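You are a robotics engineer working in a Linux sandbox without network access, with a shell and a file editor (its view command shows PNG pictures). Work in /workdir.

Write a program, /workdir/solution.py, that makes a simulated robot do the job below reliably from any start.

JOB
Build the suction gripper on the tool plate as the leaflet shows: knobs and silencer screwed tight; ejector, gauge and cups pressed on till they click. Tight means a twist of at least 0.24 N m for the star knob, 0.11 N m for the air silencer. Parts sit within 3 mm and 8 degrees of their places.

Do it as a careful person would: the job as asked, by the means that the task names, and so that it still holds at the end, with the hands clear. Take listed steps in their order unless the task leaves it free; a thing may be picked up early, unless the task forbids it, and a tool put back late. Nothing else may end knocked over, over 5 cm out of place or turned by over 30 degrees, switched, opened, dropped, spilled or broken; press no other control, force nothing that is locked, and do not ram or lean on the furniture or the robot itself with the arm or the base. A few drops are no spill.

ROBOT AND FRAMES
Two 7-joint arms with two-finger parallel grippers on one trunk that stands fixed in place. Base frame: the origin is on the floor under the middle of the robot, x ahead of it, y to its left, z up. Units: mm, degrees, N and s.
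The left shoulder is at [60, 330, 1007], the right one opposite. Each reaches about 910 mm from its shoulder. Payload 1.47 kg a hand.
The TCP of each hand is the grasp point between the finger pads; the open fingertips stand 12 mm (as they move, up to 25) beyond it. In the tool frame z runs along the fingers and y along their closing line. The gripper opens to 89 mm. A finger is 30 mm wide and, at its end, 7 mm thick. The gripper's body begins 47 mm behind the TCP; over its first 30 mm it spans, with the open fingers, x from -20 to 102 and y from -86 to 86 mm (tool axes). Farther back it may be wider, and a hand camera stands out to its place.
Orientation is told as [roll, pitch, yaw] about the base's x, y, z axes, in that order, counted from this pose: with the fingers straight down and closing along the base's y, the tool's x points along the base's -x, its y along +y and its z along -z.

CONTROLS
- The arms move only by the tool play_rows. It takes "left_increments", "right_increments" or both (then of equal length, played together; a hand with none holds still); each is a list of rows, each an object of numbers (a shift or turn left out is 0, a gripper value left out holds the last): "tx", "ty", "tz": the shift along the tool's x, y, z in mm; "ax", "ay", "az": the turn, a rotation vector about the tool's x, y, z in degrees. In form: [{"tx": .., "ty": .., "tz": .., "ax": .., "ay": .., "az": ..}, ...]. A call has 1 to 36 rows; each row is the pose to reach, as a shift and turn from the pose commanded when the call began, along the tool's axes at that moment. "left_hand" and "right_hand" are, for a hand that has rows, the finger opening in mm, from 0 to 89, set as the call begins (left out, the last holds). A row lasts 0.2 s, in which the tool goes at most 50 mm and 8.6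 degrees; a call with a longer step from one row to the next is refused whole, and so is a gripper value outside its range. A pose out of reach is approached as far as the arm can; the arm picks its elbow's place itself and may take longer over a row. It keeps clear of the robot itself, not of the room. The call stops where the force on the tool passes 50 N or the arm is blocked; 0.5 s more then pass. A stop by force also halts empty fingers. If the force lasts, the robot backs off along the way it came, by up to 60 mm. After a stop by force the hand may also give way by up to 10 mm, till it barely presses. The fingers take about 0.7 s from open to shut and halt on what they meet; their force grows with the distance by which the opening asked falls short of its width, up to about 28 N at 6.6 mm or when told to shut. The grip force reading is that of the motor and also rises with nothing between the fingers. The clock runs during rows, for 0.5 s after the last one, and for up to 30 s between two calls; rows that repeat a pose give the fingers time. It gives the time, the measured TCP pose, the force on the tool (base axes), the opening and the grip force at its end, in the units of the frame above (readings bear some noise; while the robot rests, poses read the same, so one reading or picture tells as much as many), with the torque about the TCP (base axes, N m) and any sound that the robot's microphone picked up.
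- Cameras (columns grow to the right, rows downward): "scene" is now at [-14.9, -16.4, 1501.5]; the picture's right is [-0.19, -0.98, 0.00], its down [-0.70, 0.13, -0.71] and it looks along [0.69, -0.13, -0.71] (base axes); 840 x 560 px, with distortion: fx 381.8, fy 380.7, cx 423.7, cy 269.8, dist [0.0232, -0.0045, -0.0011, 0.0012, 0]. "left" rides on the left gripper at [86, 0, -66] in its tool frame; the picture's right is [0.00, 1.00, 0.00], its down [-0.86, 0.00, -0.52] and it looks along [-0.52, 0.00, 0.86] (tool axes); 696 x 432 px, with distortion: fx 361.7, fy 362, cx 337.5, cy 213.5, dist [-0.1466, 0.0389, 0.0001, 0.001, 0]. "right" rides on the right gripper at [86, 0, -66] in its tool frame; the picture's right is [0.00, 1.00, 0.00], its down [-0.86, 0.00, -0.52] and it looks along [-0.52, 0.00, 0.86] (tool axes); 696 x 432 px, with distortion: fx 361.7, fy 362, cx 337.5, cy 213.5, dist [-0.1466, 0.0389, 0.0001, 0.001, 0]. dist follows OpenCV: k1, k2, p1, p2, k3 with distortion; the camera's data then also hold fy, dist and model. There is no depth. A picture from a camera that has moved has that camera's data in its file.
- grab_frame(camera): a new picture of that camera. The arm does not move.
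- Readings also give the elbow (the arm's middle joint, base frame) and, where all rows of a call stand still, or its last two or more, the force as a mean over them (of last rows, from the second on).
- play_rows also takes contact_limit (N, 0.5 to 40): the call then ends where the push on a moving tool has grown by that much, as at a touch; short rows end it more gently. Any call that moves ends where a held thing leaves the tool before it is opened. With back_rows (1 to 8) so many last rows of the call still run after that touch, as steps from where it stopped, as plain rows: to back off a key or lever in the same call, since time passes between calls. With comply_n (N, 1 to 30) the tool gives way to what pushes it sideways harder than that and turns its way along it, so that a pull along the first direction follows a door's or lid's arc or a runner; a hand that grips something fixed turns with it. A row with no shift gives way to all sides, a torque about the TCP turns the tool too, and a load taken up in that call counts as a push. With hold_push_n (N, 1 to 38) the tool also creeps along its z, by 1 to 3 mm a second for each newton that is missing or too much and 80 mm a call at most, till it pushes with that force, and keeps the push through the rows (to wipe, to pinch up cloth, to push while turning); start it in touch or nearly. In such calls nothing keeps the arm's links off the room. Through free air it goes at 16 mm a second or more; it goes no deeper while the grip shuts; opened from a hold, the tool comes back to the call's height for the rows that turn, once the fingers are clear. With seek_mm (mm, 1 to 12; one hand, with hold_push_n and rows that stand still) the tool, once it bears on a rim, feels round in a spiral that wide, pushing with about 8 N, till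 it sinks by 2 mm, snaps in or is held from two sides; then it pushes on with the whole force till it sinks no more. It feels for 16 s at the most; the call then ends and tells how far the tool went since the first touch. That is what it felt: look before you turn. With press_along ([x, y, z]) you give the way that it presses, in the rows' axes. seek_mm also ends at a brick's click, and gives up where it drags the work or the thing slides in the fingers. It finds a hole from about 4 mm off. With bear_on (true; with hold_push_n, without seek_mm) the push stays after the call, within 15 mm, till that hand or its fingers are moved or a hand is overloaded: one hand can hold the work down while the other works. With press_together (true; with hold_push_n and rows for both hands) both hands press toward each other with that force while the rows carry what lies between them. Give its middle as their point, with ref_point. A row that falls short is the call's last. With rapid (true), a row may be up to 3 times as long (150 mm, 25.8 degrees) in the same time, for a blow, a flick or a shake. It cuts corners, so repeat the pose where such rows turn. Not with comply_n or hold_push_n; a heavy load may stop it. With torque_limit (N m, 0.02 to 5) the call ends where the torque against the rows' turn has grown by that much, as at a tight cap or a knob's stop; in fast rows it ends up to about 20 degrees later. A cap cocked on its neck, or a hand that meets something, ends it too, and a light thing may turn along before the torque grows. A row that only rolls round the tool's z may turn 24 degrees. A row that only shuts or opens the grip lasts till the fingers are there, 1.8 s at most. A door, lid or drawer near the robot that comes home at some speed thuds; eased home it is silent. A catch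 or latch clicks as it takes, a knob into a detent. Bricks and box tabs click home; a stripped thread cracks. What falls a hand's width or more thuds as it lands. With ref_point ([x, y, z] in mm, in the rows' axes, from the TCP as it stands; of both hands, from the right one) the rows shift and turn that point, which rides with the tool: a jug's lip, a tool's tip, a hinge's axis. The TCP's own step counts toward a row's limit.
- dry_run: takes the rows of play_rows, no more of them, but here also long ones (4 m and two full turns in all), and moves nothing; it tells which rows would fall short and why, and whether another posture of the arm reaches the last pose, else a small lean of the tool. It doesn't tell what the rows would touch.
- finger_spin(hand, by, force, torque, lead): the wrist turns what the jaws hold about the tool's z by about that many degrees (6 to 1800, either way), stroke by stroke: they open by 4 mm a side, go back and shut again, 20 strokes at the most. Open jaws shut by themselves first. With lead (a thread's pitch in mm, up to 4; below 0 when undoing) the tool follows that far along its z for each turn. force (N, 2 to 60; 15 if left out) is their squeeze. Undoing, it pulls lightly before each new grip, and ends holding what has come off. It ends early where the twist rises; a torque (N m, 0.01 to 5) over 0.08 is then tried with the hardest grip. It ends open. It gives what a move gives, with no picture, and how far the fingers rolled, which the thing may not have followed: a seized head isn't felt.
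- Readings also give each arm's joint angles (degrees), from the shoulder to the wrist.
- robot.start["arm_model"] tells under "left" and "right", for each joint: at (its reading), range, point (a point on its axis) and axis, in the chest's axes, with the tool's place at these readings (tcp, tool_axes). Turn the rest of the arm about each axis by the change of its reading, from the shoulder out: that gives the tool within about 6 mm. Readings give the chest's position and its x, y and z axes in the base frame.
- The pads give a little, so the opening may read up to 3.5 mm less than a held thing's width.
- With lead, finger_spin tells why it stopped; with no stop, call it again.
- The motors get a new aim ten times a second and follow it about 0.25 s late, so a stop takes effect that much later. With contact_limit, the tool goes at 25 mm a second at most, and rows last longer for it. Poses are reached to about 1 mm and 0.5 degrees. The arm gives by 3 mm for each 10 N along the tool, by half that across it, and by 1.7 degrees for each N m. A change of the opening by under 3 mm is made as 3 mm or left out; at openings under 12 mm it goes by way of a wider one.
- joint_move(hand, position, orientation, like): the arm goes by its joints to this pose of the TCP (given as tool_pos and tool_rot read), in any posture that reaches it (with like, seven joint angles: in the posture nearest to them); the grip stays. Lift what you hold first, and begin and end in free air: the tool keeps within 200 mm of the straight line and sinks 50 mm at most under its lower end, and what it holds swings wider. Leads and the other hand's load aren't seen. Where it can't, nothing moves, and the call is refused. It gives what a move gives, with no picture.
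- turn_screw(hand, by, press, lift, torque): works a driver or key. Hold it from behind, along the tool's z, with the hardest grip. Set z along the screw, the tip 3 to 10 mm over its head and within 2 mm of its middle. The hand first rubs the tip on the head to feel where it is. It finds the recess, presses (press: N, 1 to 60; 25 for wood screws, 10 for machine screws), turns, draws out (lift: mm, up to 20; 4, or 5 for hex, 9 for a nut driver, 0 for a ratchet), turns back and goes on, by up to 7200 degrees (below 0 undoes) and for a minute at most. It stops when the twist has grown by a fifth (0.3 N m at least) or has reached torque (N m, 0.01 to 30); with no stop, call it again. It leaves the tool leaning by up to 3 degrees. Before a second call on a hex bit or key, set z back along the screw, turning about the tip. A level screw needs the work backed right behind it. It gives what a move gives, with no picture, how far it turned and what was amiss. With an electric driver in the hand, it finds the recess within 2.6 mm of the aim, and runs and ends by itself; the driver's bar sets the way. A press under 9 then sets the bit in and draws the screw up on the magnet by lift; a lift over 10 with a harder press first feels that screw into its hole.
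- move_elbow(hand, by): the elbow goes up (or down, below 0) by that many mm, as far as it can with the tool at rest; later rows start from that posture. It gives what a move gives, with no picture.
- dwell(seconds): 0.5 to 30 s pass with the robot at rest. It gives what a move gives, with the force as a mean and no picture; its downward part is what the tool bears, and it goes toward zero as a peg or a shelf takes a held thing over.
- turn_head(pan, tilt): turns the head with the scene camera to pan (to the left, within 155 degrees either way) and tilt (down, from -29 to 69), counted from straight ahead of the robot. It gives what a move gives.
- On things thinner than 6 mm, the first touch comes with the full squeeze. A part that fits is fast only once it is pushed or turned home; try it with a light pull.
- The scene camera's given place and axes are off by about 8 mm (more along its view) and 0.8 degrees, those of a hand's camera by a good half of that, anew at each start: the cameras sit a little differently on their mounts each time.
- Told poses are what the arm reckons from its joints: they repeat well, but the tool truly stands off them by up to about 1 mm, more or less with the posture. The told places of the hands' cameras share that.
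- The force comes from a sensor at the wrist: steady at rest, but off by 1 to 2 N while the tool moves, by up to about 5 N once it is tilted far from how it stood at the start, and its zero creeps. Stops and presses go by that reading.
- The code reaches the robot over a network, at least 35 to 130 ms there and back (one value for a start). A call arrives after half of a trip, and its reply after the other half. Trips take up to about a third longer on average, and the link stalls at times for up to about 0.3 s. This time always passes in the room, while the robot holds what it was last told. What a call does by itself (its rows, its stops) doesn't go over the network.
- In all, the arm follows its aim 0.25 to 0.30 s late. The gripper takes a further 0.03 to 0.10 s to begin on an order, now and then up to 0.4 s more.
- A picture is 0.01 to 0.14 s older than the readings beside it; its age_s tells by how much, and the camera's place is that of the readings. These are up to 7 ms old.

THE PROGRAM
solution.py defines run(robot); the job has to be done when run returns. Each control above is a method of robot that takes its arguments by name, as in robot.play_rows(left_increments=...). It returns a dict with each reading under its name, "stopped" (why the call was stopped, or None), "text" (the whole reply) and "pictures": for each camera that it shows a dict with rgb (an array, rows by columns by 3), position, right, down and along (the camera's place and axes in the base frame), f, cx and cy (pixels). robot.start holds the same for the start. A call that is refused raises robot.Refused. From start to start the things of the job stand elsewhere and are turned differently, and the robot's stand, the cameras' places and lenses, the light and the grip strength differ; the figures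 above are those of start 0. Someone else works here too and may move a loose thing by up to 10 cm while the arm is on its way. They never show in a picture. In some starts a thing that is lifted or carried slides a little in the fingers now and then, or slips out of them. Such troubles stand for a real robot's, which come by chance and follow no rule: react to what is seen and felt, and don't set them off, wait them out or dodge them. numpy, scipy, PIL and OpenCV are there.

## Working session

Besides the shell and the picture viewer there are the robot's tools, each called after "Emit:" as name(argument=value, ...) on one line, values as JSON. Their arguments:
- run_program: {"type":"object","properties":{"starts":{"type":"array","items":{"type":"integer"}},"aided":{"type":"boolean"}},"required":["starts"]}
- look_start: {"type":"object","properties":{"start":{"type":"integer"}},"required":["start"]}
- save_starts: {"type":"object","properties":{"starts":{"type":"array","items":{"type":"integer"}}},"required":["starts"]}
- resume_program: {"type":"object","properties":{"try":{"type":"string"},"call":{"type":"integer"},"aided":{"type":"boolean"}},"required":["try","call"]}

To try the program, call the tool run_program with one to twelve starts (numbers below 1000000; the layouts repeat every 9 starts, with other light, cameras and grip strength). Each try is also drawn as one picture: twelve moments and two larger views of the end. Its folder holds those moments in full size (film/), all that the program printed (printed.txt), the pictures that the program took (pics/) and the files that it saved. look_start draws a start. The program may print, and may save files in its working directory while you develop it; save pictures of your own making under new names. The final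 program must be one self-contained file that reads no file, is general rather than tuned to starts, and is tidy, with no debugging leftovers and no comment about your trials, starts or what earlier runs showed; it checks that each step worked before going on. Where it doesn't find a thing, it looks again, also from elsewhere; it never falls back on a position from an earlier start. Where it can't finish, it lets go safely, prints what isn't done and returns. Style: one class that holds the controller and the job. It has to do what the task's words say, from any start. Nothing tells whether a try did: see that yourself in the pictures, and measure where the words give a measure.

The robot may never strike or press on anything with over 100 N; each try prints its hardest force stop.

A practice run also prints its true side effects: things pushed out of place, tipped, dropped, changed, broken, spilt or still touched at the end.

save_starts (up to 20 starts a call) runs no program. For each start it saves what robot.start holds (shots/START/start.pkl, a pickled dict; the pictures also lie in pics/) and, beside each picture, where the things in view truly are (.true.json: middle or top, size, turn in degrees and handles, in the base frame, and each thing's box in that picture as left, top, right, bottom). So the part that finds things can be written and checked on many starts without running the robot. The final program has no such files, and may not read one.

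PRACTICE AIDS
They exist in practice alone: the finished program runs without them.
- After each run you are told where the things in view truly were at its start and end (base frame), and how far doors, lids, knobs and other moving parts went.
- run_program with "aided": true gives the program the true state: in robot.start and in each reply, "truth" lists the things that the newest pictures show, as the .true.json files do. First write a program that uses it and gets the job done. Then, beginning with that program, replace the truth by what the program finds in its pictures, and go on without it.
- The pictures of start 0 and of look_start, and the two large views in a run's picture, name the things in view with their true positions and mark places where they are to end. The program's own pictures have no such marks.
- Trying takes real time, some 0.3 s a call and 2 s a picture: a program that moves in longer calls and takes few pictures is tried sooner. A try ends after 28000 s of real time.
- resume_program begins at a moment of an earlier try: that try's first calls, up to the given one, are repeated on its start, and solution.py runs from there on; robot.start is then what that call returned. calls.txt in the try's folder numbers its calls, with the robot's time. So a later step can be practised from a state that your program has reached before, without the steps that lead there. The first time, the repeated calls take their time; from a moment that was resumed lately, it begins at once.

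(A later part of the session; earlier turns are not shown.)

```bash
cd /workdir && cat src/c_vision.py
```

```text
    # ---------------------------------------------------------------- seeing

    def look(self, hand):
        """Takes a picture with a hand's camera."""
        shot = self.robot.grab_frame(camera=hand)["pictures"][hand]
        return self.make_view(hand, shot, self.tool(hand), self.gap(hand))

    @staticmethod
    def make_view(hand, shot, tool, gap):
        image = shot["rgb"].astype(np.float32)
        pixels = image[::4, ::4].reshape(-1, 3)
        grey = pixels.mean(axis=1)
        plain = (grey > 0.6 * np.percentile(grey, 70)) & (np.ptp(pixels, axis=1) < 0.35 * grey)
        image /= np.median(pixels[plain] if plain.sum() > 100 else pixels, axis=0) + 1e-3
        small = cv2.resize(image, None, fx=0.125, fy=0.125, interpolation=cv2.INTER_AREA)
        grey, level = small.mean(axis=2), 1.0
        for low, high in ((0.6, 1.35), (0.75, 1.12)):
            plain = ((np.ptp(small, axis=2) < 0.08 * grey) & (grey > low * level) & (grey < high * level)) * 1.0
            level = (gaussian_filter(grey * plain, 6) + 0.01) / (gaussian_filter(plain, 6) + 0.01)
        image /= cv2.resize(level, image.shape[1::-1])[..., None]
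        matrix = np.array([[shot["f"], 0, shot["cx"]], [0, shot.get("fy", shot["f"]), shot["cy"]], [0, 0, 1.0]])
        return SimpleNamespace(hand=hand, image=image, matrix=matrix, tool=tool, gap=gap, scores={},
                               lens=np.array(shot.get("dist", [0] * 5), float))

    @staticmethod
    def score(view, paint):
        if paint not in view.scores:
            view.scores[paint] = PAINTS[paint][0](*np.moveaxis(view.image, 2, 0), view.image.mean(axis=2))
        return view.scores[paint]

    def camera(self, view):
        return chain(view.tool, self.mount[view.hand])

    @staticmethod
    def flatten(camera, points):
        """Where points appear to an ideal pinhole camera."""
        local = (points - camera[0]) @ camera[1]
        return local[:, :2] / np.maximum(local[:, 2:], 5.0)

    @staticmethod
    def pixels(view, flat):
        k1, k2, p1, p2, k3 = view.lens
        x, y = flat.T
        r2 = x * x + y * y
        gain = 1 + np.minimum(r2, 2.5) * (k1 + np.minimum(r2, 2.5) * (k2 + r2 * k3))
        bent = np.c_[x * gain + 2 * p1 * x * y + p2 * (r2 + 2 * x * x),
                     y * gain + p1 * (r2 + 2 * y * y) + 2 * p2 * x * y]
        return bent * np.diag(view.matrix)[:2] + view.matrix[:2, 2]

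    def on_level(self, view, pixels, height):
        """Where the rays through some pixels meet a level plane."""
        flat = cv2.undistortPointsIter(np.array(pixels, float).reshape(-1, 1, 2), view.matrix, view.lens,
                                       None, None, (cv2.TERM_CRITERIA_COUNT, 20, 0)).reshape(-1, 2)
        origin, axes = self.camera(view)
        rays = np.c_[flat, np.ones(len(flat))] @ axes.T
        return origin + rays * ((height - origin[2]) / np.minimum(rays[:, 2], -0.05))[:, None]

    @staticmethod
    def finger_boxes(gap):
        """The two fingers as convex pieces in the tool frame."""
        tip = fingertip(gap)
        return [box((-wide, wide), (side * gap / 2, side * (gap / 2 + thick)), (tip - back, tip - front))
                for side in (1, -1) for wide, thick, front, back in ((15, 7, 0, 18), (15, 12, 18, 40), (19, 24, 40, 62))]

    def cover(self, view, pieces, margin):
        """A mask of the pixels that convex pieces (in the base frame) cover."""
        mask = np.zeros(view.image.shape[:2], np.uint8)
        for piece in pieces:
            hull = cv2.convexHull(self.flatten(self.camera(view), piece).astype(np.float32))[:, 0]
            steps = np.linspace(0, 1, 6, endpoint=False)[:, None]
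            rim = (hull[:, None] + steps * (np.roll(hull, -1, axis=0) - hull)[:, None]).reshape(-1, 2)
            cv2.fillPoly(mask, [np.clip(self.pixels(view, rim), -5000, 5000).round().astype(np.int32)], 1)
        return cv2.dilate(mask, np.ones((2 * margin + 1,) * 2, np.uint8)) > 0

    def blind(self, view, others=()):
        """The pixels hidden by the fingers and by other things, given as (name, pose)."""
        pieces = [placed(view.tool, piece) for piece in self.finger_boxes(view.gap)]
        pieces += [placed(pose, points) for name, pose in others
                   for points, _, role in MODELS[name] if role != "mark"]
        return self.cover(view, pieces, 2)

    def outline(self, view, name, pose):
        """Samples on a model's edges: model points, their pixels, outward normals and paints."""
        camera = self.camera(view)
        model = MODELS[name]
        flats = [self.flatten(camera, placed(pose, points)) for points, _, _ in model]
        orders = [cv2.convexHull(flat.astype(np.float32), returnPoints=False)[:, 0] for flat in flats]
        hulls = [flat[order] for flat, order in zip(flats, orders)]
        sides = [np.roll(hull, -1, axis=0) - hull for hull in hulls]
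        lengths = [np.linalg.norm(side, axis=1) + 1e-12 for side in sides]
        outward = [side[:, ::-1] * (1, -1) / length[:, None] for side, length in zip(sides, lengths)]
        focal = view.matrix[0, 0]
        samples = []
        for index, (points, paint, role) in enumerate(model):
            if paint is None:
                continue
            ends = np.cumsum(lengths[index])
            count = int(np.clip(ends[-1] * focal / 3, 12, 240))
            along = (np.arange(count) + 0.5) / count * ends[-1]
            edge = np.searchsorted(ends, along)
            share = (1 - (ends[edge] - along) / lengths[index][edge])[:, None]
            first, second = points[orders[index]][edge], points[np.roll(orders[index], -1)][edge]
            spots = first + share * (second - first)
            flat = self.flatten(camera, placed(pose, spots))
            shown = np.ones(count, bool)
            for other, (_, _, other_role) in enumerate(model):
                if other != index and (other_role == "screen" or other_role == role == "body"):
                    outside = ((flat[:, None] - hulls[other]) * outward[other]).sum(axis=2).max(axis=1)
                    shown &= outside * focal > (2.0 if other_role == "screen" else 0.3)
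            at = self.pixels(view, flat)
            normal = outward[index][edge]
            tangent = self.pixels(view, flat + 1e-3 * normal[:, ::-1] * (-1, 1)) - at
            normal = tangent[:, ::-1] * (1, -1) / np.linalg.norm(tangent, axis=1)[:, None]
            samples.append((spots[shown], at[shown], normal[shown], paint))
        return samples

    def edges(self, view, name, pose, blind, reach):
        """Finds the picture's edge within reach pixels of each visible sample of a model."""
        height, width = blind.shape

        def visible(at):
            column, row = at.round().astype(int).T
            inside = (column > 3) & (column < width - 4) & (row > 3) & (row < height - 4)
            return inside & ~blind[np.clip(row, 0, height - 1), np.clip(column, 0, width - 1)]

        steps = np.arange(-reach - 1, reach + 1.01, 0.5)
        found, total = [np.zeros((0, 7))], 0
        for spots, at, normal, paint in self.outline(view, name, pose):
            keep = visible(at)
            spots, at, normal = spots[keep], at[keep], normal[keep]
            total += len(at)
            if not len(at):
                continue
            line = at[:, None] + steps[:, None] * normal[:, None]
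            across = (normal[:, ::-1] * (-1, 1))[:, None]
            profile = np.mean([map_coordinates(self.score(view, paint), np.moveaxis(line + k * across, 2, 0)[::-1],
                                               order=1, mode="nearest") for k in (-1, 0, 1)], axis=0)
            fall = gaussian_filter1d(profile[:, :-2] - profile[:, 2:], 1.0, axis=1)
            peak = 1 + np.argmax(fall[:, 1:-1] * (1 - 0.3 * (steps[2:-2] / reach) ** 2), axis=1)
            before, top, after = (fall[np.arange(len(at)), peak + k] for k in (-1, 0, 1))
            offset = steps[peak + 1] + np.clip(0.25 * (before - after) / np.minimum(before - 2 * top + after, -1e-9),
                                               -0.5, 0.5)
            edge = at + offset[:, None] * normal
            good = (top > 0.03) & (np.abs(offset) < reach) & visible(edge)
            found.append(np.c_[spots, edge, normal][good])
        return np.vstack(found), total

    def misfit(self, view, camera, pose, found):
        at = self.pixels(view, self.flatten(camera, placed(pose, found[:, :3])))
        return ((at - found[:, 3:5]) * found[:, 5:]).sum(axis=1)

    @staticmethod
    def solve(residual, start, slack, scale):
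        """Robust Gauss-Newton fit; slack holds the prior deviation of each unknown (0: fixed)."""
        free = np.flatnonzero(slack)
        values = np.array(start, float)
        for _ in range(4):
            errors = residual(values)
            slopes = np.array([(residual(values + 0.01 * np.eye(len(values))[k]) - errors) / 0.01 for k in free]).T
            weights = 1 / (1 + (errors / scale) ** 2) ** 2
            prior = np.asarray(slack, float)[free] ** -2
            normal = slopes.T @ (weights[:, None] * slopes) + np.diag(prior)
            values[free] -= np.linalg.solve(normal, slopes.T @ (weights * errors) + prior * values[free])
        return values

    def fit(self, view, name, guess, slack, others=(), reach=8):
        """Fits a model's pose to a picture; slack is (x, y, z, roll, pitch, yaw) in its own axes.

        The result holds the pose, the share of its visible outline that lies on an edge in the
        picture, and the number of visible samples.
        """
        blind = self.blind(view, others)
        camera = self.camera(view)

        def moved(values):
            return chain(guess, (values[:3], turn(values[3:])))

        values = np.zeros(6)
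        for span in [span for span in (24, 16, 12, 8, 5, 3) if span <= reach] + [2.5]:
            found, total = self.edges(view, name, moved(values), blind, span)
            if len(found) < 8:
                return SimpleNamespace(pose=guess, support=0.0, seen=total, found=found)
            values = self.solve(lambda v: self.misfit(view, camera, moved(v), found), values, slack, span / 2)
        support = np.sum(np.abs(self.misfit(view, camera, moved(values), found)) < 1.2) / total
        return SimpleNamespace(pose=moved(values), support=float(support), seen=total, found=found)

    def patches(self, view, paint):
        """Contours of the patches of one paint, each with a flag for being cut off by fingers or frame."""
        blind = self.blind(view)
        blind[:2], blind[-2:], blind[:, :2], blind[:, -2:] = True, True, True, True
        score = cv2.GaussianBlur(self.score(view, paint), (0, 0), 1.0)
        mask = ((score > PAINTS[paint][1]) & ~blind).astype(np.uint8)
        near = cv2.dilate(blind.astype(np.uint8), np.ones((3, 3), np.uint8))
        contours = cv2.findContours(mask, cv2.RETR_LIST, cv2.CHAIN_APPROX_NONE)[0]
        return [(contour[:, 0], bool(near[contour[:, 0, 1], contour[:, 0, 0]].any()))
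                for contour in contours if cv2.contourArea(contour, oriented=True) < -40]

    @staticmethod
    def rectangle(points):
        """Middle, length, width and bearing of the smallest rectangle round level points."""
        middle, (first, second), angle = cv2.minAreaRect(points[:, :2].astype(np.float32))
        return np.array(middle), max(first, second), min(first, second), angle + (90 if second > first else 0)

    def paint_at(self, view, paint, points):
        at = self.pixels(view, self.flatten(self.camera(view), np.atleast_2d(points)))
        return map_coordinates(self.score(view, paint), at.T[::-1], order=1, mode="constant")

    def spot_plate(self, view):
        """The tool plate in a picture, by its black frame and red mark; None if it isn't there."""
        origin = self.camera(view)[0]
        best = None
        for contour, cut in self.patches(view, "dark"):
            middle, length, width, angle = self.rectangle(self.on_level(view, contour, origin[2] - 100))
            if cut or not 2.2 < length / max(width, 1e-3) < 3.2 or not 15 < length < 130:
                continue
            top = origin + (np.r_[middle, origin[2] - 100] - origin) * 97.5 / length
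            for yaw in (angle - 90, angle + 90):
                guess = upright(top - UP * FRAME_HEIGHT / 2, yaw)
                if self.paint_at(view, "red", placed(guess, [0, -57, 0]))[0] > 0.2:
                    fit = self.fit(view, "plate", guess, (10, 10, 10, 0.5, 0.5, 5), reach=8)
                    if fit.support > (best.support if best else 0.55):
                        best = fit
        return best

    def fit_loose(self, view, name, guess, reach=8):
        """Fits a part that stands on the bench."""
        turning = 10 if name in ("ejector", "arm", "knob") else 0
        guesses = [guess]
        if name == "knob":
            guesses = [chain(guess, upright([0, 0, 0], yaw)) for yaw in (0, 13, 26, 39)]
        if name == "arm":
            guesses = [chain(guess, upright([along, 0, 0])) for along in (0, -4, 4, -8, 8, -13, 13)]
        return max((self.fit(view, name, each, (8, 8, 0.3, 0, 0, turning), reach=reach) for each in guesses),
                   key=lambda fit: fit.support)

    def spot(self, view, name):
        """Poses of the parts of one kind that stand on the bench in a picture."""
        part = PARTS[name]
        level = self.bench + part.height * (1 if part.paint == "light" else 0.75)
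        poses = []
        for contour, cut in self.patches(view, part.paint):
            rim = self.on_level(view, contour, level)
            middle, length, width, angle = self.rectangle(rim)
            area = cv2.contourArea(rim[:, :2].astype(np.float32))
            if not 0.6 < area / part.area < 3.2 or (cut and name == "arm" and length < 215):
                continue
            guess = upright(np.r_[middle, self.bench], wrap(angle, 180) if name in ("ejector", "arm") else 0)
            if name == "ejector":
                ends = self.paint_at(view, "red", placed(guess, [[45, 0, 26], [-45, 0, 26]]))
                guess = chain(guess, upright([0, 0, 0], 180 * int(ends[1] > ends[0])))
                guess = chain(guess, upright([3.5, 0, 0]))
            fit = self.fit_loose(view, name, guess)
            if fit.support > 0.7 and fit.seen >= 20 and self.clear_of_plate(fit.pose[0]):
                poses.append(fit.pose)
        return poses

    def clear_of_plate(self, point):
        x, y, _ = np.abs(placed(inverse(self.plate), point))
        return x > 90 or y > 68

    def calibrate(self, hand, sightings):
        """Finds the camera's true mount and the plate's pose from several views of the plate."""
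        start = upright(np.mean([fit.pose[0] for _, fit in sightings], axis=0), yaw_of(sightings[0][1].pose))

        def unpack(values):
            return (chain(start, upright(values[:3], values[3])),
                    chain(NOMINAL_MOUNT, (values[4:7], turn(values[7:]))))

        def residual(values):
            plate, mount = unpack(values)
            return np.concatenate([self.misfit(view, chain(view.tool, mount), plate, fit.found)
                                   for view, fit in sightings])

        values = np.zeros(10)
        for scale in (30, 5, 1):
            values = self.solve(residual, values, (30, 30, 30, 5, 3, 3, 4, 0.2, 0.2, 0.2), scale)
        self.plate, self.mount[hand] = unpack(values)
        self.bench = self.plate[0][2] - PLATE_HEIGHT
        return float(np.median(np.abs(residual(values))))
```

```bash
cd /workdir && cat dev/x_common.py dev/mk.sh dev/off.py dev/t1.py dev/mont.py && for f in x2 x3 x4 x5 x6; do echo "#### $f"; cat dev/$f.py; done
```

```text
import pickle,os
np.set_printoptions(precision=2,suppress=True,linewidth=170)
class Proxy:
    def __init__(s,r): s.r=r; s.n=0; s.start=r.start; s.Refused=r.Refused
    def __getattr__(s,k):
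        f=getattr(s.r,k)
        def g(**kw):
            s.n+=1; return f(**kw)
        return g
class X(GripperBuilder):
    shots=[]
    def __init__(self,robot,resume=None):
        super().__init__(Proxy(robot))
        if resume:
            d=pickle.load(open('/workdir/runs/'+resume[0]+'/cp_'+resume[1]+'.pkl','rb')); self.robot.n=d.pop('n'); self.__dict__.update(d)
    def cp(self,tag):
        d={k:v for k,v in self.__dict__.items() if k not in('robot',)}; d['n']=self.robot.n
        d['state']={k:v for k,v in self.state.items() if k!='pictures'}
        pickle.dump(d,open('cp_'+tag+'.pkl','wb')); print('== checkpoint',tag,'call',self.robot.n,'t',self.state['t'])
    def look(self,hand):
        shot = self.robot.grab_frame(camera=hand)["pictures"][hand]
        rec=dict(shot,cam=hand,name='',tp=self.tool(hand)[0],tr=self.state[hand+'_tool_rot'],gap=self.gap(hand),mount=self.mount[hand],n=self.robot.n,plate=self.plate,held=self.held[hand],fitted=list(self.fitted),loose=list(self.loose)); self.shots.append(rec)
        return self.make_view(hand, shot, self.tool(hand), self.gap(hand))
    def save(self): pickle.dump(self.shots,open('shots.pkl','wb'))
    def show(self,h,tag=''):
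        l=self.state; extra=[x for x in l['text'].split('\n') if not x.startswith(('t:','left_','right_','chest','head','left joints','right joints'))]
        part=chain(self.tool(h),self.held[h])[0] if self.held[h] is not None else self.tool(h)[0]
        print(tag,'at',part,'dev',self.tool(h)[0]-self.aim[h][0],'F',self.force(h),'T',self.torque(h),'gap',self.gap(h),l[h+'_grip_force'],[e[:160] for e in extra])
    def cal(self,h):
        s=SIDE[h]; sg=[]
        for p,phi,th in (([660,s*100,960],-20*s,31),([640,-20,880],0,35),([700,20*s-20,900],-80*s,45),([620,-20,900],-25*s,15),([670,-20,900],-25*s,50)):
            self.move(h,(np.array(p,float),lean(phi,th)),rest=2); v=self.look(h); f=self.spot_plate(v)
            if f: sg.append((v,f))
        print('cal',h,len(sg),self.calibrate(h,sg),self.plate[0],yaw_of(self.plate))
        self.move(h,shifted(self.aim[h],UP*60),self.rest_pose(h))
    def xpick(self,name,xy,heading,tilt,off=0):
        part=PARTS[name]; h=part.hand
        g=self.grip_pose(name,upright([*xy,self.bench]),heading,tilt); back=g[1][:,0]*[1,1,0]
        self.move(h,(np.r_[self.aim[h][0][:2],940],self.aim[h][1]),(np.r_[g[0][:2]-20*back[:2],940],g[1]),shifted(g,UP*(130 if name=='arm' else 75)-30*back),gap=89,rest=2)
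        v=self.look(h); c=self.spot(v,name)
        if not c: c=[self.fit_loose(v,name,upright([*xy,self.bench])).pose]
        pose=min(c,key=lambda p:np.linalg.norm(p[0][:2]-xy))
        if name in('arm','ejector'): heading=heading+wrap(yaw_of(pose)-heading,180)
        if name=='knob': heading=heading+wrap(yaw_of(pose)+90-heading,180/7)
        g=self.grip_pose(name,pose,heading,tilt)
        self.move(h,shifted(g,UP*45),gap=part.width+14); self.settle(h,shifted(g,UP*30))
        self.move(h,shifted(self.aim[h],-UP*30),step=5,contact_limit=6); self.show(h,'down')
        self.set_gap(h,0); self.held[h]=chain(inverse(self.tool(h)),pose); self.held[h][0][1]=0 ; self.show(h,'shut')
        self.move(h,shifted(g,UP*40),step=15,rest=3); self.show(h,'lifted')
        return pose,heading
    def inhand(self,name,slack=(3,1,3,1,3,1)):
        h=PARTS[name].hand; v=self.look(h); g=chain(v.tool,self.held[h]); f=self.fit(v,name,g,slack)
        d=chain(inverse(g),f.pose); print('  inhand',name,f.pose[0]-g[0],turn_between(g[1],f.pose[1]),'sup %.2f n %d'%(f.support,f.seen)); return v,f
    def tool_for(self,h,pose): return chain(pose,inverse(self.held[h]))
    def down(self,h): return (self.aim[h][1].T@-UP).tolist()
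    def screw(self,h,name,c,first,span,tight,maxn=45,top=0.35):
        width=PARTS[name].width; tilt=35
        g0=self.grip_pose(name,upright(c),first,tilt)
        def twist(): return self.torque(h)[2]+np.cross(self.tool(h)[0]-c,self.force(h))[2]/1000
        for s in range(maxn):
            self.play({h:[self.aim[h]]*2},width+10); self.held[h]=None
            now=bearing(self.aim[h][1][:,2])-first
            self.play({h:[about(g0,c,a) for a in np.linspace(now,0,12)[1:]]+[g0]}); z0=twist()
            self.set_gap(h,0); z1=twist()
            r=self.play({h:[about(g0,c,-a) for a in np.linspace(0,span,13)[1:]]+[about(g0,c,-span)]*2},torque_limit=tight); self.show(h,'turned %d %.1f open %.2f shut %.2f now %.2f'%(s,bearing(self.tool(h)[1][:,2]),z0,z1,twist()))
            if r:
                now=bearing(self.aim[h][1][:,2])-first
                for k in range(1,9):
                    self.play({h:[about(g0,c,now-2*k)]*3}); self.show(h,'   more %.1f %.2f'%(bearing(self.tool(h)[1][:,2]),twist()))
                    if twist()>top: return g0
def about(pose,c,a):
    R=turn(a*UP); return c+R@(pose[0]-c),R@pose[1]
def truth(j,h,name):
    r=j.robot.grab_frame(camera=h); T=r.get('truth') or []
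    if isinstance(T,dict): T=T.get('things',T)
    return [(t['centre'],t['yaw'],t['tilt'],{k:v for k,v in t.items() if k not in('name','centre','yaw','tilt','size','box','foot_top_z')}) for t in T if name in t['name']]
def xextra(j): return [x[:70] for x in j.state['text'].split('\n') if x.startswith(('heard','stopped','fingers r','strokes'))]
def xput(j,name,c,heading,depth):
    h=PARTS[name].hand; cur=chain(j.aim[h],j.held[h]); hd=bearing(j.aim[h][1][:,2])
    tgt=(c,turn((heading-hd)*UP)@cur[1]); T=j.tool_for(h,tgt)
    j.move(h,(np.r_[j.aim[h][0][:2],950],j.aim[h][1]),(np.r_[T[0][:2],950],T[1]),shifted(T,UP*22),rest=2); j.inhand(name,(3,1,3,1,3,0))
    j.settle(h,shifted(T,UP*6)); j.show(h,'above')
    j.move(h,shifted(j.aim[h],-UP*(6+depth)),step=3,contact_limit=4); j.show(h,'touch'); return T
def xpress(j,h,forces):
    for F in forces:
        e=j.force(h)-F*UP
        j.move(h,shifted(j.aim[h],np.clip(e*(.15,.15,.7),-4,4)),rest=2); j.show(h,'press %d'%F)
        if j.clicked and F>0: break
cd /workdir; cat src/[a-y]_*.py dev/x_common.py dev/$1.py > solution.py
import sys,pickle,json,glob,time; sys.path.insert(0,'/workdir/dev')
from mont import mont
src=open('/workdir/src/a_head.py').read()+"\nclass J:\n"+open('/workdir/src/c_vision.py').read()
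exec(src)
np.set_printoptions(precision=2,suppress=True,linewidth=170)
def rot(rpy): return Rotation.from_euler('xyz', rpy, degrees=True).as_matrix() @ np.diag([-1.,1,-1])
def load(run):
    j=J(); j.mount={'left':NOMINAL_MOUNT,'right':NOMINAL_MOUNT}
    S=pickle.load(open(run+'/shots.pkl','rb')); vs=[]
    for s in S:
        v=j.make_view(s['cam'],s,(s['tp'],rot(s['tr'])),s['gap']); v.name=s['name']; v.rgb=s['rgb']; vs.append(v)
        if 'mount' in s: j.mount[s['cam']]=s['mount']
    return j,vs
def draw(j,v,items,sc=2):
    im=cv2.resize(np.clip(v.image*150,0,255).astype(np.uint8),None,fx=sc,fy=sc,interpolation=cv2.INTER_CUBIC)
    bl=j.blind(v)
    for name,pose in items:
        for sp,at,n,p in j.outline(v,name,pose):
            for a in at:
                x,y=((a+.5)*sc-.5).round().astype(int)
                if 0<=x<im.shape[1] and 0<=y<im.shape[0]: cv2.circle(im,(int(x),int(y)),1 if sc>2 else 0,(0,255,255) if bl[y//sc,x//sc] else (255,0,255),-1)
    return im
from off import *
for st in (0,5,7,8):
    j,vs=load(f'/workdir/runs/005_start{st}')
    for h in ('left','right'):
        t=time.time()
        sg=[(v,j.spot_plate(v)) for v in vs if v.hand==h and v.name=='plate']
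        print(st,h,[f and round(f.support,2) for v,f in sg],end=' ')
        r=j.calibrate(h,[(v,f) for v,f in sg if f]); print('res %.2f'%r,j.plate[0],'%.2f'%yaw_of(j.plate),j.mount[h][0],'%.1fs'%(time.time()-t))
        for name,part in PARTS.items():
            if part.hand!=h: continue
            G=[]
            for v in vs:
                if v.hand==h and v.name in('survey','parts','plate'):
                    for p in j.spot(v,name):
                        for g in G:
                            if np.linalg.norm(g[0][:2]-p[0][:2])<10: g.append(np.r_[p[0],yaw_of(p)]); break
                        else: G.append([np.r_[p[0],yaw_of(p)]])
            print('   ',name,'; '.join('%s n%d sd%s'%(np.mean(g,0)[[0,1,3]].round(1),len(g),np.std(g,0)[:2].round(1)) for g in G))
import sys,pickle,numpy as np,cv2
def mont(ims,fn,cols=2,scale=1.0,flip=False):
    ims=[np.ascontiguousarray(i[::-1,::-1]) if flip else i for i in ims]
    ims=[cv2.resize(i,None,fx=scale,fy=scale,interpolation=cv2.INTER_CUBIC if scale>1 else cv2.INTER_AREA) for i in ims]
    h=max(i.shape[0] for i in ims); w=max(i.shape[1] for i in ims)
    rows=(len(ims)+cols-1)//cols
    W=np.zeros((rows*h,cols*w,3),np.uint8)
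    for k,i in enumerate(ims):
        if i.ndim==2: i=np.dstack([i]*3)
        W[(k//cols)*h:(k//cols)*h+i.shape[0],(k%cols)*w:(k%cols)*w+i.shape[1]]=i
    cv2.imwrite(fn,W[:,:,::-1])
if __name__=='__main__':
    S=pickle.load(open(sys.argv[1]+'/shots.pkl','rb'))
    idx=eval(sys.argv[2]); cols=int(sys.argv[3]); sc=float(sys.argv[4]); flip=len(sys.argv)>5
    mont([S[i]['rgb'] for i in idx],'/workdir/pics/m.png',cols,sc,flip)
#### x2
def run(robot):
    j=X(robot); j.take_posture(); h='left'
    try:
        j.cal('right'); j.cal(h)
        j.xpick('ejector',[710,353],-83,40); v,f=j.inhand('ejector'); j.held[h]=chain(inverse(v.tool),f.pose)
        tgt=chain(j.plate,upright([0,0,0],-90)); T=j.tool_for(h,tgt)
        j.move(h,shifted(j.aim[h],UP*90),shifted(T,UP*90),shifted(T,UP*30),rest=2)
        j.settle(h,shifted(T,UP*12)); j.show(h,'above')
        j.move(h,shifted(j.aim[h],-UP*16),step=2,contact_limit=4); j.show(h,'touch')
        j.cp('touch')
        for F in (10,16,22,28):
            j.play({h:[j.aim[h]]*10},hold_push_n=F,press_along=j.down(h)); j.show(h,'press %d'%F)
            if j.clicked: break
        j.play({h:[j.aim[h]]*2}); j.show(h,'still')
        j.move(h,shifted(j.aim[h],UP*3),rest=2); j.show(h,'pull')
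        j.move(h,shifted(j.aim[h],-UP*3),rest=1);
        j.set_gap(h,42); j.held[h]=None; j.move(h,shifted(T,UP*60),rest=2,gap=None); v=j.look(h)
        f=j.fit(v,'ejector',tgt,(2,2,2,1,1,1)); print('ej',f.pose[0],yaw_of(f.pose),tilt_of(f.pose),f.support)
        j.fitted.append(('ejector',tgt))
        j.xpick('arm',[673,124],30,25); j.inhand('arm')
        tgt=chain(j.plate,upright([-70,0,0],-90)); T=j.tool_for(h,tgt)
        j.move(h,shifted(j.aim[h],UP*70),shifted(T,UP*65),rest=2)
        j.settle(h,shifted(T,UP*32)); j.show(h,'above')
        j.move(h,shifted(j.aim[h],-UP*36),step=3,contact_limit=5); j.show(h,'touch')
        j.set_gap(h,44); j.held[h]=None; j.move(h,shifted(T,UP*110),rest=2,gap=None); v=j.look(h)
        f=j.fit(v,'arm',tgt,(2,2,2,1,1,1)); print('arm',f.pose[0],yaw_of(f.pose),tilt_of(f.pose),f.support)
        j.cp('arm1')
        G={}
        for hand,s in SIDE.items():
            R=lean(-25*s,30); c=placed(j.plate,[-70,98*s,30])-turn(-25*s*UP)@[4,0,0]
            G[hand]=(c-R@[-15,0,fingertip(8)],R)
        for hand in SIDE:
            j.move(hand,shifted(G[hand],UP*110),shifted(G[hand],UP*50),gap=30,rest=2); j.look(hand); j.settle(hand,G[hand]); j.show(hand,'at rod')
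        j.play({k:[j.aim[k]]*2 for k in SIDE},0); j.show('left','shut'); j.show('right','shut')
        def both(d,**kw):
            r=j.play({k:j.line(j.aim[k],shifted(j.aim[k],d),kw.get('step',10))+[shifted(j.aim[k],d)]*2 for k in SIDE},**{k:v for k,v in kw.items() if k!='step'}); j.show('left',str(d)); j.show('right',str(d))
        both(UP*45); j.look('left'); j.look('right')
        both(j.plate[1][:,0]*140); j.look('left'); j.look('right')
        both(-UP*48,step=3,contact_limit=5)
        j.play({k:[j.aim[k]]*2 for k in SIDE},30); both(UP*70)
        tgt=chain(j.plate,upright([70,0,0],-90))
        for k in SIDE:
            v=j.look(k); f=j.fit(v,'arm',tgt,(2,2,2,1,1,1)); print('arm',f.pose[0],yaw_of(f.pose),tilt_of(f.pose),f.support)
        j.fitted.append(('arm',tgt))
        j.move('right',j.rest_pose('right'))
        j.cp('arm2')
    finally: j.save()
#### x3
def run(robot):
    j=X(robot,('008_start0','arm2')); h='left'
    try:
        j.move(h,shifted(j.aim[h],UP*40))
        j.xpick('arm',[750,245],-3,25); j.inhand('arm')
        tgt=chain(j.plate,upright([-70,0,0],-90)); T=j.tool_for(h,tgt)
        j.move(h,shifted(j.aim[h],UP*110),shifted(T,UP*105),rest=2)
        j.settle(h,shifted(T,UP*32)); j.show(h,'above')
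        j.move(h,shifted(j.aim[h],-UP*36),step=3,contact_limit=5); j.show(h,'touch')
        j.set_gap(h,44); j.held[h]=None; j.move(h,shifted(T,UP*110),rest=2,gap=None); v=j.look(h)
        j.fitted.append(('arm',tgt))
        j.cp('arm3')
        j.xpick('knob',[532,306],0,35); v,f=j.inhand('knob',(3,1,3,1,3,10)); 
        c=placed(j.plate,[70.4,0,26]); cur=chain(j.aim[h],j.held[h]); hd=bearing(j.aim[h][1][:,2])
        tgt=(c,turn((8-hd)*UP)@cur[1]); T=j.tool_for(h,tgt)
        j.move(h,shifted(j.aim[h],UP*130),shifted(T,UP*100),shifted(T,UP*25),rest=2)
        j.settle(h,shifted(T,UP*8)); j.show(h,'above')
        j.move(h,shifted(j.aim[h],-UP*14),step=2,contact_limit=4); j.show(h,'touch')
        j.move(h,shifted(j.aim[h],-UP*3),rest=2); j.show(h,'push')
        j.screw(h,c,T[0][2]-10,77.1,0.15,35,'knob')
        j.cp('tight')
        for i in range(14):
            j.play({h:[about(j.aim[h],c,-2)]*4}); j.show(h,'more %.1f'%bearing(j.tool(h)[1][:,2]))
    finally: j.save()
#### x4
def run(robot):
    j=X(robot,('013_start0','spin')); h='left'
    try:
        V=j.aim[h]; c=placed(j.plate,[-70,0,16]); g0=j.grip_pose('knob',upright(c),8,35)
        def yaw(): return [t[1] for t in truth(j,h,'knob') if t[0][0]<700]
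        def extra(): return [x[:70] for x in j.state['text'].split('\n') if x.startswith(('heard','stopped','fingers r','strokes'))]
        for by in (1080,850):
            j.state=j.robot.finger_spin(hand=h,by=by,lead=1.5,torque=0.3,force=15); j.aim[h]=j.tool(h); print(extra(),yaw())
        def to(p,gap=46):
            j.move(h,shifted(j.aim[h],UP*60)); 
            j.play({h:j.line(j.aim[h],(j.aim[h][0],lean(-30,0)))}); j.move(h,shifted(p,UP*50),gap=gap); j.settle(h,p)
        to(g0); j.cp('near')
        for s,lim in enumerate((0.33,)*5+(0.45,0.45)):
            now=bearing(j.aim[h][1][:,2])-8
            j.play({h:[about(g0,c,a) for a in np.linspace(now,0,12)[1:]]+[g0]}); j.set_gap(h,0); t0=j.torque(h)[2]
            r=j.play({h:[about(g0,c,-a) for a in np.linspace(0,77.1,13)[1:]]},torque_limit=lim); t1=j.torque(h)[2]; e=extra()
            j.set_gap(h,45); print(s,lim,'turned %.0f'%(8-bearing(j.tool(h)[1][:,2])),t0,t1,e,yaw())
        to(V)
        for tq in (0.24,0.3,0.35,0.4,0.45,0.5,0.6,0.8,1.2):
            j.state=j.robot.finger_spin(hand=h,by=90,lead=1.5,torque=tq,force=60); j.aim[h]=j.tool(h); print(tq,extra(),yaw())
    finally: j.save()
#### x5
def run(robot):
    j=X(robot,('015_start0','seat')); h='left'
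    try:
        name='silencer'
        c=placed(j.plate,[0,-25,34])
        g0=j.grip_pose(name,upright(c-6*UP),10,35)
        r=j.robot.grab_frame(camera=h); print([ (t['name'],t['centre']) for t in r['truth']] if isinstance(r['truth'],list) else r['truth'])
        for s,lim in enumerate((0.15,0.2,0.25,0.3,0.4,0.6,1,1)):
            now=bearing(j.aim[h][1][:,2])-10
            j.play({h:[about(g0,c,a) for a in np.linspace(now,0,12)[1:]]+[g0]}); t=j.torque(h)[2]; j.set_gap(h,0); t0=j.torque(h)[2]
            r=j.play({h:[about(g0,c,-a) for a in np.linspace(0,80,13)[1:]]},torque_limit=lim); t1=j.torque(h)[2]; e=xextra(j); F=j.force(h); gp=j.gap(h)
            j.set_gap(h,35); print(s,lim,'turned %.0f'%(10-bearing(j.tool(h)[1][:,2])),t,t0,t1,F,gp,e,truth(j,h,'ilen'))
        j.move(h,shifted(j.aim[h],UP*70)); j.look(h)
        r=j.robot.grab_frame(camera=h); print([ (t['name'],t['centre'],t['yaw']) for t in r['truth']] if isinstance(r['truth'],list) else r['truth'])
    finally: j.save()
#### x6
def run(robot):
    j=X(robot,('015_start0','seat')); h='left'
    try:
        j.move(h,shifted(j.aim[h],UP*110),j.rest_pose(h))
        j.xpick('gauge',[810.3,389.8],0,40); j.inhand('gauge',(3,1,3,1,3,0))
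        c=placed(j.plate,[0,29,38]); T=xput(j,'gauge',c,-30,14); j.clicked=False
        xpress(j,h,(4,6,8,10,12,14,16,18,20,22,24,26)); xpress(j,h,(0,)*5)
        j.move(h,shifted(j.aim[h],UP*4),rest=2); j.show(h,'pull'); j.move(h,shifted(j.aim[h],-UP*4),rest=2)
        j.set_gap(h,49); j.held[h]=None; j.move(h,shifted(j.aim[h],UP*60),rest=2); j.look(h); j.move(h,shifted(j.aim[h],UP*60),j.rest_pose(h))
        j.cp('gauge'); h='right'
        rod=placed(j.plate,[70.3,98,75])
        for name,xy,hd,depth in (('bush',[550.4,-356],0,60),('spring',[749.5,-297.5],-20,44),('cup',[719.6,-365],-10,18)):
            j.xpick(name,xy,hd,35); j.inhand(name,(3,1,3,1,3,0))
            T=xput(j,name,rod,20,depth)
            if name=='cup':
                j.clicked=False; xpress(j,h,(4,6,8,10,12,14,16,18,20,22,24,26)); xpress(j,h,(0,)*5)
                j.move(h,shifted(j.aim[h],UP*4),rest=2); j.show(h,'pull'); j.move(h,shifted(j.aim[h],-UP*4),rest=2)
            j.set_gap(h,PARTS[name].width+12); j.held[h]=None; j.move(h,shifted(T,UP*45),rest=2); j.look(h); print(truth(j,h,name)[:4])
        j.cp('cup')
    finally: j.save()
```

View /workdir/start0/pics/000_scene.png

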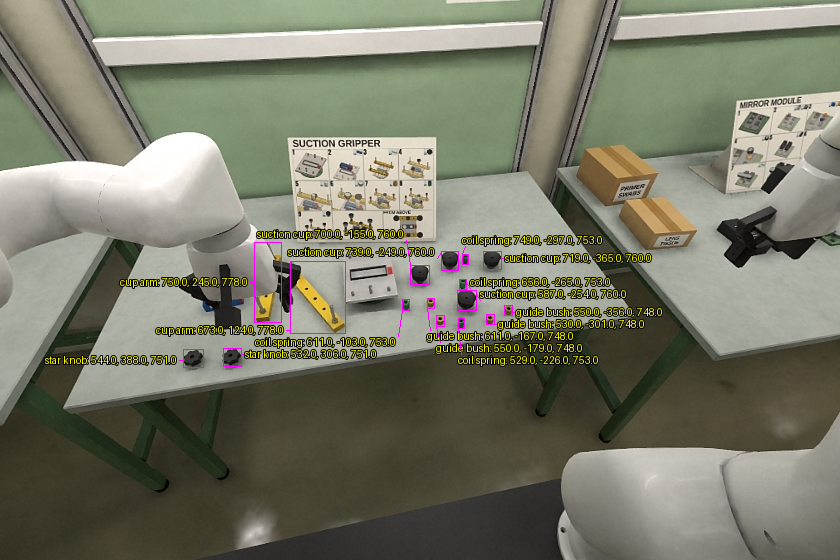

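```bash
cd /workdir && ls runs runs/017_start0 runs/017_start0/pics shots shots/0 2>/dev/null | head -120; nproc; free -g
```

```text
runs:
002_start0
003_start1
004_start0
005_start0
005_start5
005_start7
005_start8
006_start0
007_start0
008_start0
009_start0
010_start0
011_start0
012_start0
013_start0
014_start0
015_start0
016_start0
017_start0

runs/017_start0:
calls.txt
cp_cup.pkl
cp_gauge.pkl
film
film.png
pics
printed.txt
shots.pkl
solution.py

runs/017_start0/pics:
425_left.json
425_left.png
428_left.json
428_left.png
438_left.json
438_left.png
440_left.json
440_left.png
460_left.json
460_left.png
463_right.json
463_right.png
472_right.json
472_right.png
474_right.json
474_right.png
482_right.json
482_right.png
483_right.json
483_right.png
485_right.json
485_right.png
495_right.json
495_right.png
497_right.json
497_right.png
505_right.json
505_right.png
506_right.json
506_right.png
508_right.json
508_right.png
517_right.json
517_right.png
519_right.json
519_right.png
545_right.json
545_right.png
546_right.json
546_right.png

shots:
0
1
2
3
4
5
6
7
8

shots/0:
pics
start.pkl
2
               total        used        free      shared  buff/cache   available
Mem:               3           0           3           0           0           3
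Swap:              0           0           0
```

```bash
cd /workdir && python3 dev/mont.py runs/017_start0 "range(0,12)" 3 0.75 && cat runs/017_start0/printed.txt | cut -c1-220 | head -90
```

```text
down at [804.  390.9 774.1] dev [ 0.32 -0.53  0.88] F [-0.4  0.6 -0.1] T [-0.06 -0.07 -0.07] gap 48.2 0.1 []
shut at [809.54 390.82 740.  ] dev [ 0.22 -0.63  0.98] F [-0.3  0.5  0. ] T [-0.05 -0.04 -0.04] gap 35.6 27.8 []
lifted at [809.54 390.82 780.1 ] dev [0.06 0.14 0.55] F [-0.4  0.4 -0.5] T [-0.05 -0.08 -0.04] gap 35.6 27.6 []
  inhand gauge [ 1.82 -0.09  7.78] [-0.09 -0.74 -0.  ] sup 0.87 n 84
  inhand gauge [ 0.85 -0.59  4.53] [0.75 1.02 0.  ] sup 0.94 n 86
above at [709.44   9.09 828.77] dev [ 0.3  -0.38  0.1 ] F [-0.3  0.2 -0.7] T [-0.01 -0.07  0.  ] gap 35.6 28.1 []
touch at [709.22   9.76 820.36] dev [0.1  0.22 0.  ] F [-0.2  1.   0. ] T [ 0.    0.   -0.03] gap 35.6 28.0 ["stopped in row 6 (left hand): the force on the tool changed by as much as was asked; the commanded pose now li
press 4 at [709.52   9.6  820.58] dev [ 0.33 -0.03  3.  ] F [-0.6  0.9  2.7] T [ 0.01 -0.01 -0.01] gap 35.6 28.5 []
press 6 at [709.41   9.6  820.58] dev [ 0.32 -0.17  5.31] F [-2.8  2.3  6.2] T [ 0.06  0.08 -0.02] gap 35.6 27.7 []
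press 8 at [709.44   9.68 820.4 ] dev [ 0.64 -0.41  6.37] F [-1.7  1.9  6.5] T [ 0.04  0.02 -0.02] gap 35.6 27.6 []
press 10 at [709.39   9.75 820.41] dev [ 0.79 -0.6   8.82] F [-2.6  2.3  8.8] T [ 0.07  0.06 -0.01] gap 35.6 27.7 []
press 12 at [709.8    9.69 820.03] dev [ 1.48 -0.94 10.66] F [-3.   2.6 10.3] T [ 0.07  0.04 -0.03] gap 35.6 27.7 []
press 14 at [709.43  10.07 810.63] dev [ 1.63 -0.83  3.85] F [ 1.8 -0.3  2.6] T [-0.18 -0.2  -0.02] gap 35.6 27.9 ['heard: snap']
press 0 at [709.43  10.13 810.61] dev [ 1.46 -0.79  2.03] F [1.7 0.5 2.1] T [-0.2  -0.15 -0.05] gap 35.6 28.2 []
press 0 at [709.37  10.16 810.6 ] dev [ 1.21 -0.86  0.56] F [ 2.9 -0.4 -0.1] T [-0.17 -0.19 -0.04] gap 35.6 27.8 []
press 0 at [709.34  10.23 810.59] dev [ 0.77 -0.8   0.63] F [ 2.8 -0.4 -0.1] T [-0.16 -0.19 -0.04] gap 35.6 28.1 []
press 0 at [709.4   10.17 810.58] dev [ 0.45 -0.84  0.7 ] F [0.3 0.6 0.2] T [-0.12 -0.14 -0.02] gap 35.6 27.7 []
press 0 at [709.4   10.17 810.58] dev [ 0.41 -0.93  0.56] F [ 0.   0.6 -0.3] T [-0.12 -0.13 -0.02] gap 35.6 27.4 []
pull at [709.27  10.18 810.56] dev [ 0.41 -0.93 -3.44] F [ 2.8 -1.9 -5.3] T [-0.13 -0.18  0.  ] gap 35.6 27.9 []
== checkpoint gauge call 400 t 859.5
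down at [ 546.2 -356.   770.4] dev [0.11 0.34 0.05] F [-0.9  1.1  0. ] T [-0.12 -0.11 -0.09] gap 32.8 0.0 []
shut at [ 550.19 -356.18  740.02] dev [ 0.11  0.34 -0.05] F [-0.8  1.2 -0.1] T [-0.15 -0.1  -0.11] gap 18.7 27.8 []
lifted at [ 550.89 -355.92  780.02] dev [ 0.36  0.34 -0.23] F [-0.9  1.3 -0.2] T [-0.16 -0.1  -0.12] gap 18.7 28.1 []
  inhand bush [ 0.37 -0.47  0.13] [ 0.01 -0.01 -0.  ] sup 0.82 n 68
  inhand bush [-1.03 -0.92  1.74] [-2.7   6.67  0.05] sup 0.97 n 68
above at [779.29  77.19 865.21] dev [ 0.17 -0.54  0.09] F [-0.6  1.4  0.1] T [-0.18 -0.05 -0.13] gap 18.7 28.1 []
touch at [780.8   77.31 806.54] dev [ 1.47 -0.44  0.  ] F [2.4 1.5 0.7] T [-0.15 -0.21 -0.15] gap 18.7 27.8 ["stopped in row 22 (right hand): the force on the tool changed by as much as was asked; the commanded pose now 
[([611.0, -167.0, 748.0], 86.0, 0, {}), ([550.0, -179.0, 748.0], 103.0, 0, {}), ([530.0, -301.0, 748.0], 67.0, 0, {}), ([780.0, 77.0, 814.0], 138.0, 0, {})]
down at [ 746.6 -299.2  780.7] dev [ 0.97 -1.16  0.  ] F [-0.8  1.2 -0.2] T [-0.16 -0.12 -0.08] gap 31.3 0.0 ["stopped in row 6 (right hand): the force on the tool changed by as much as was asked; the commanded pose now 
shut at [ 749.3 -298.7  739.9] dev [0.57 0.54 0.2 ] F [-1.1  1.6  0. ] T [-0.18 -0.13 -0.11] gap 16.9 28.1 []
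lifted at [ 748.97 -297.77  772.27] dev [0.24 0.51 0.89] F [-0.9  1.5 -0.5] T [-0.18 -0.13 -0.1 ] gap 16.9 27.6 []
  inhand spring [-0.7  -0.34 -2.04] [ 0.56  0.6  -0.  ] sup 1.00 n 37
  inhand spring [-0.27 -0.69 -1.82] [ 0.08  0.76 -0.  ] sup 0.97 n 37
above at [779.42  78.31 866.49] dev [0.02 0.43 0.96] F [-0.7  1.1 -0.1] T [-0.14 -0.09 -0.12] gap 16.9 28.5 []
touch at [779.72  78.61 860.29] dev [0.32 0.73 0.  ] F [-0.4  1.5  0.8] T [-0.18 -0.1  -0.15] gap 16.9 27.4 ["stopped in row 5 (right hand): the force on the tool changed by as much as was asked; the commanded pose now l
[([611.0, -103.0, 753.0], 106.0, 0, {}), ([529.0, -226.0, 753.0], 95.0, 0, {}), ([656.0, -265.0, 753.0], 64.0, 0, {}), ([776.0, 79.0, 868.0], 115.0, 24, {})]
down at [ 717.4 -365.3  780.5] dev [ 0.68  0.81 -0.68] F [-1.   1.4 -0.2] T [-0.17 -0.14 -0.12] gap 58.7 0.1 []
shut at [ 719.72 -366.3   739.83] dev [0.48 0.31 0.22] F [-1.   1.4  2. ] T [-0.19 -0.1  -0.13] gap 37.1 25.6 []
lifted at [ 719.63 -365.94  778.73] dev [-0.    0.16 -0.66] F [-0.6  1.8 -0.4] T [-0.21 -0.1  -0.15] gap 37.1 25.6 []
  inhand cup [-1.36 -0.37 -1.97] [0.25 1.42 0.  ] sup 0.50 n 80
  inhand cup [-0.54 -1.62 -1.24] [-0.06  1.73  0.01] sup 0.54 n 80
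above at [779.46  78.15 865.23] dev [ 0.22  0.55 -0.47] F [-0.8  1.4  0. ] T [-0.16 -0.08 -0.14] gap 37.1 25.7 []
touch at [780.78  77.43 858.35] dev [ 1.22 -0.15  0.  ] F [-0.5  0.7  0.4] T [-0.19 -0.15 -0.16] gap 37.1 25.4 ["stopped in row 5 (right hand): the force on the tool changed by as much as was asked; the commanded pose no
press 4 at [780.13  76.99 858.24] dev [ 0.79 -0.46  2.42] F [1.2 1.1 3.1] T [-0.2  -0.15 -0.15] gap 37.1 25.8 []
press 6 at [780.26  77.03 858.14] dev [ 0.71 -0.52  4.35] F [-0.3 -0.1  4.8] T [-0.24 -0.14 -0.17] gap 37.1 25.3 []
press 8 at [780.47  77.13 857.95] dev [ 0.86 -0.51  6.39] F [0.2 0.4 6.6] T [-0.21 -0.09 -0.14] gap 37.1 25.2 []
press 10 at [780.59  77.09 849.25] dev [ 0.93 -0.77  0.07] F [2.6 1.5 0.8] T [-0.22 -0.15 -0.17] gap 43.9 27.4 []
press 12 at [780.69  77.39 849.15] dev [ 0.64 -0.69  3.97] F [ 0.7 -0.3  3.9] T [-0.25 -0.09 -0.15] gap 43.9 27.4 []
press 14 at [780.86  77.51 849.06] dev [ 0.63 -0.55  7.87] F [-0.8 -1.2  7.2] T [-0.3   0.   -0.16] gap 43.9 27.7 []
press 16 at [781.66  77.61 848.76] dev [ 1.55 -0.27 11.57] F [-1.  -0.8 10.6] T [-0.25  0.01 -0.14] gap 43.9 28.2 []
press 18 at [782.14  77.7  848.68] dev [ 1.9  -0.15 15.47] F [-1.6 -1.5 14.1] T [-0.29 -0.02 -0.16] gap 43.9 28.2 []
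press 20 at [782.48  77.95 848.69] dev [ 2.34  0.28 19.47] F [-3.3 -2.6 17.2] T [-0.3  -0.05 -0.16] gap 43.9 28.1 []
press 22 at [782.68  77.82 847.61] dev [ 2.84  0.47 21.73] F [-2.2 -1.5 18.8] T [-0.3  -0.1  -0.17] gap 43.9 27.9 ['heard: snap']
press 0 at [782.59  77.95 847.6 ] dev [ 3.17  0.79 17.73] F [ 0.5 -0.2 15.1] T [-0.22 -0.21 -0.18] gap 43.9 28.0 []
press 0 at [782.45  77.91 847.69] dev [ 3.09  0.82 13.83] F [ 2.6  1.1 11.3] T [-0.18 -0.21 -0.19] gap 43.9 27.6 []
press 0 at [782.3   77.92 847.68] dev [2.7  0.66 9.83] F [1.9 1.2 7.9] T [-0.11 -0.17 -0.22] gap 43.9 27.6 []
press 0 at [782.09  77.84 847.66] dev [2.42 0.48 5.83] F [2.4 0.9 4.7] T [-0.06 -0.16 -0.23] gap 43.9 27.1 []
press 0 at [781.96  77.79 847.65] dev [2.06 0.34 2.54] F [4.5 1.8 2.1] T [-0.03 -0.1  -0.21] gap 43.9 27.8 []
pull at [781.8   77.8  847.64] dev [ 2.06  0.34 -1.46] F [ 6.6  3.1 -1.6] T [ 0.07 -0.11 -0.2 ] gap 43.9 27.9 []
[([780.0, -20.0, 823.0], -90.0, 0, {}), ([640.0, -20.0, 823.0], -90.0, 0, {}), ([737.0, -243.0, 760.0], 88.0, 0, {}), ([587.0, -254.0, 760.0], 85.0, 0, {})]
== checkpoint cup call 483 t 966.1
```

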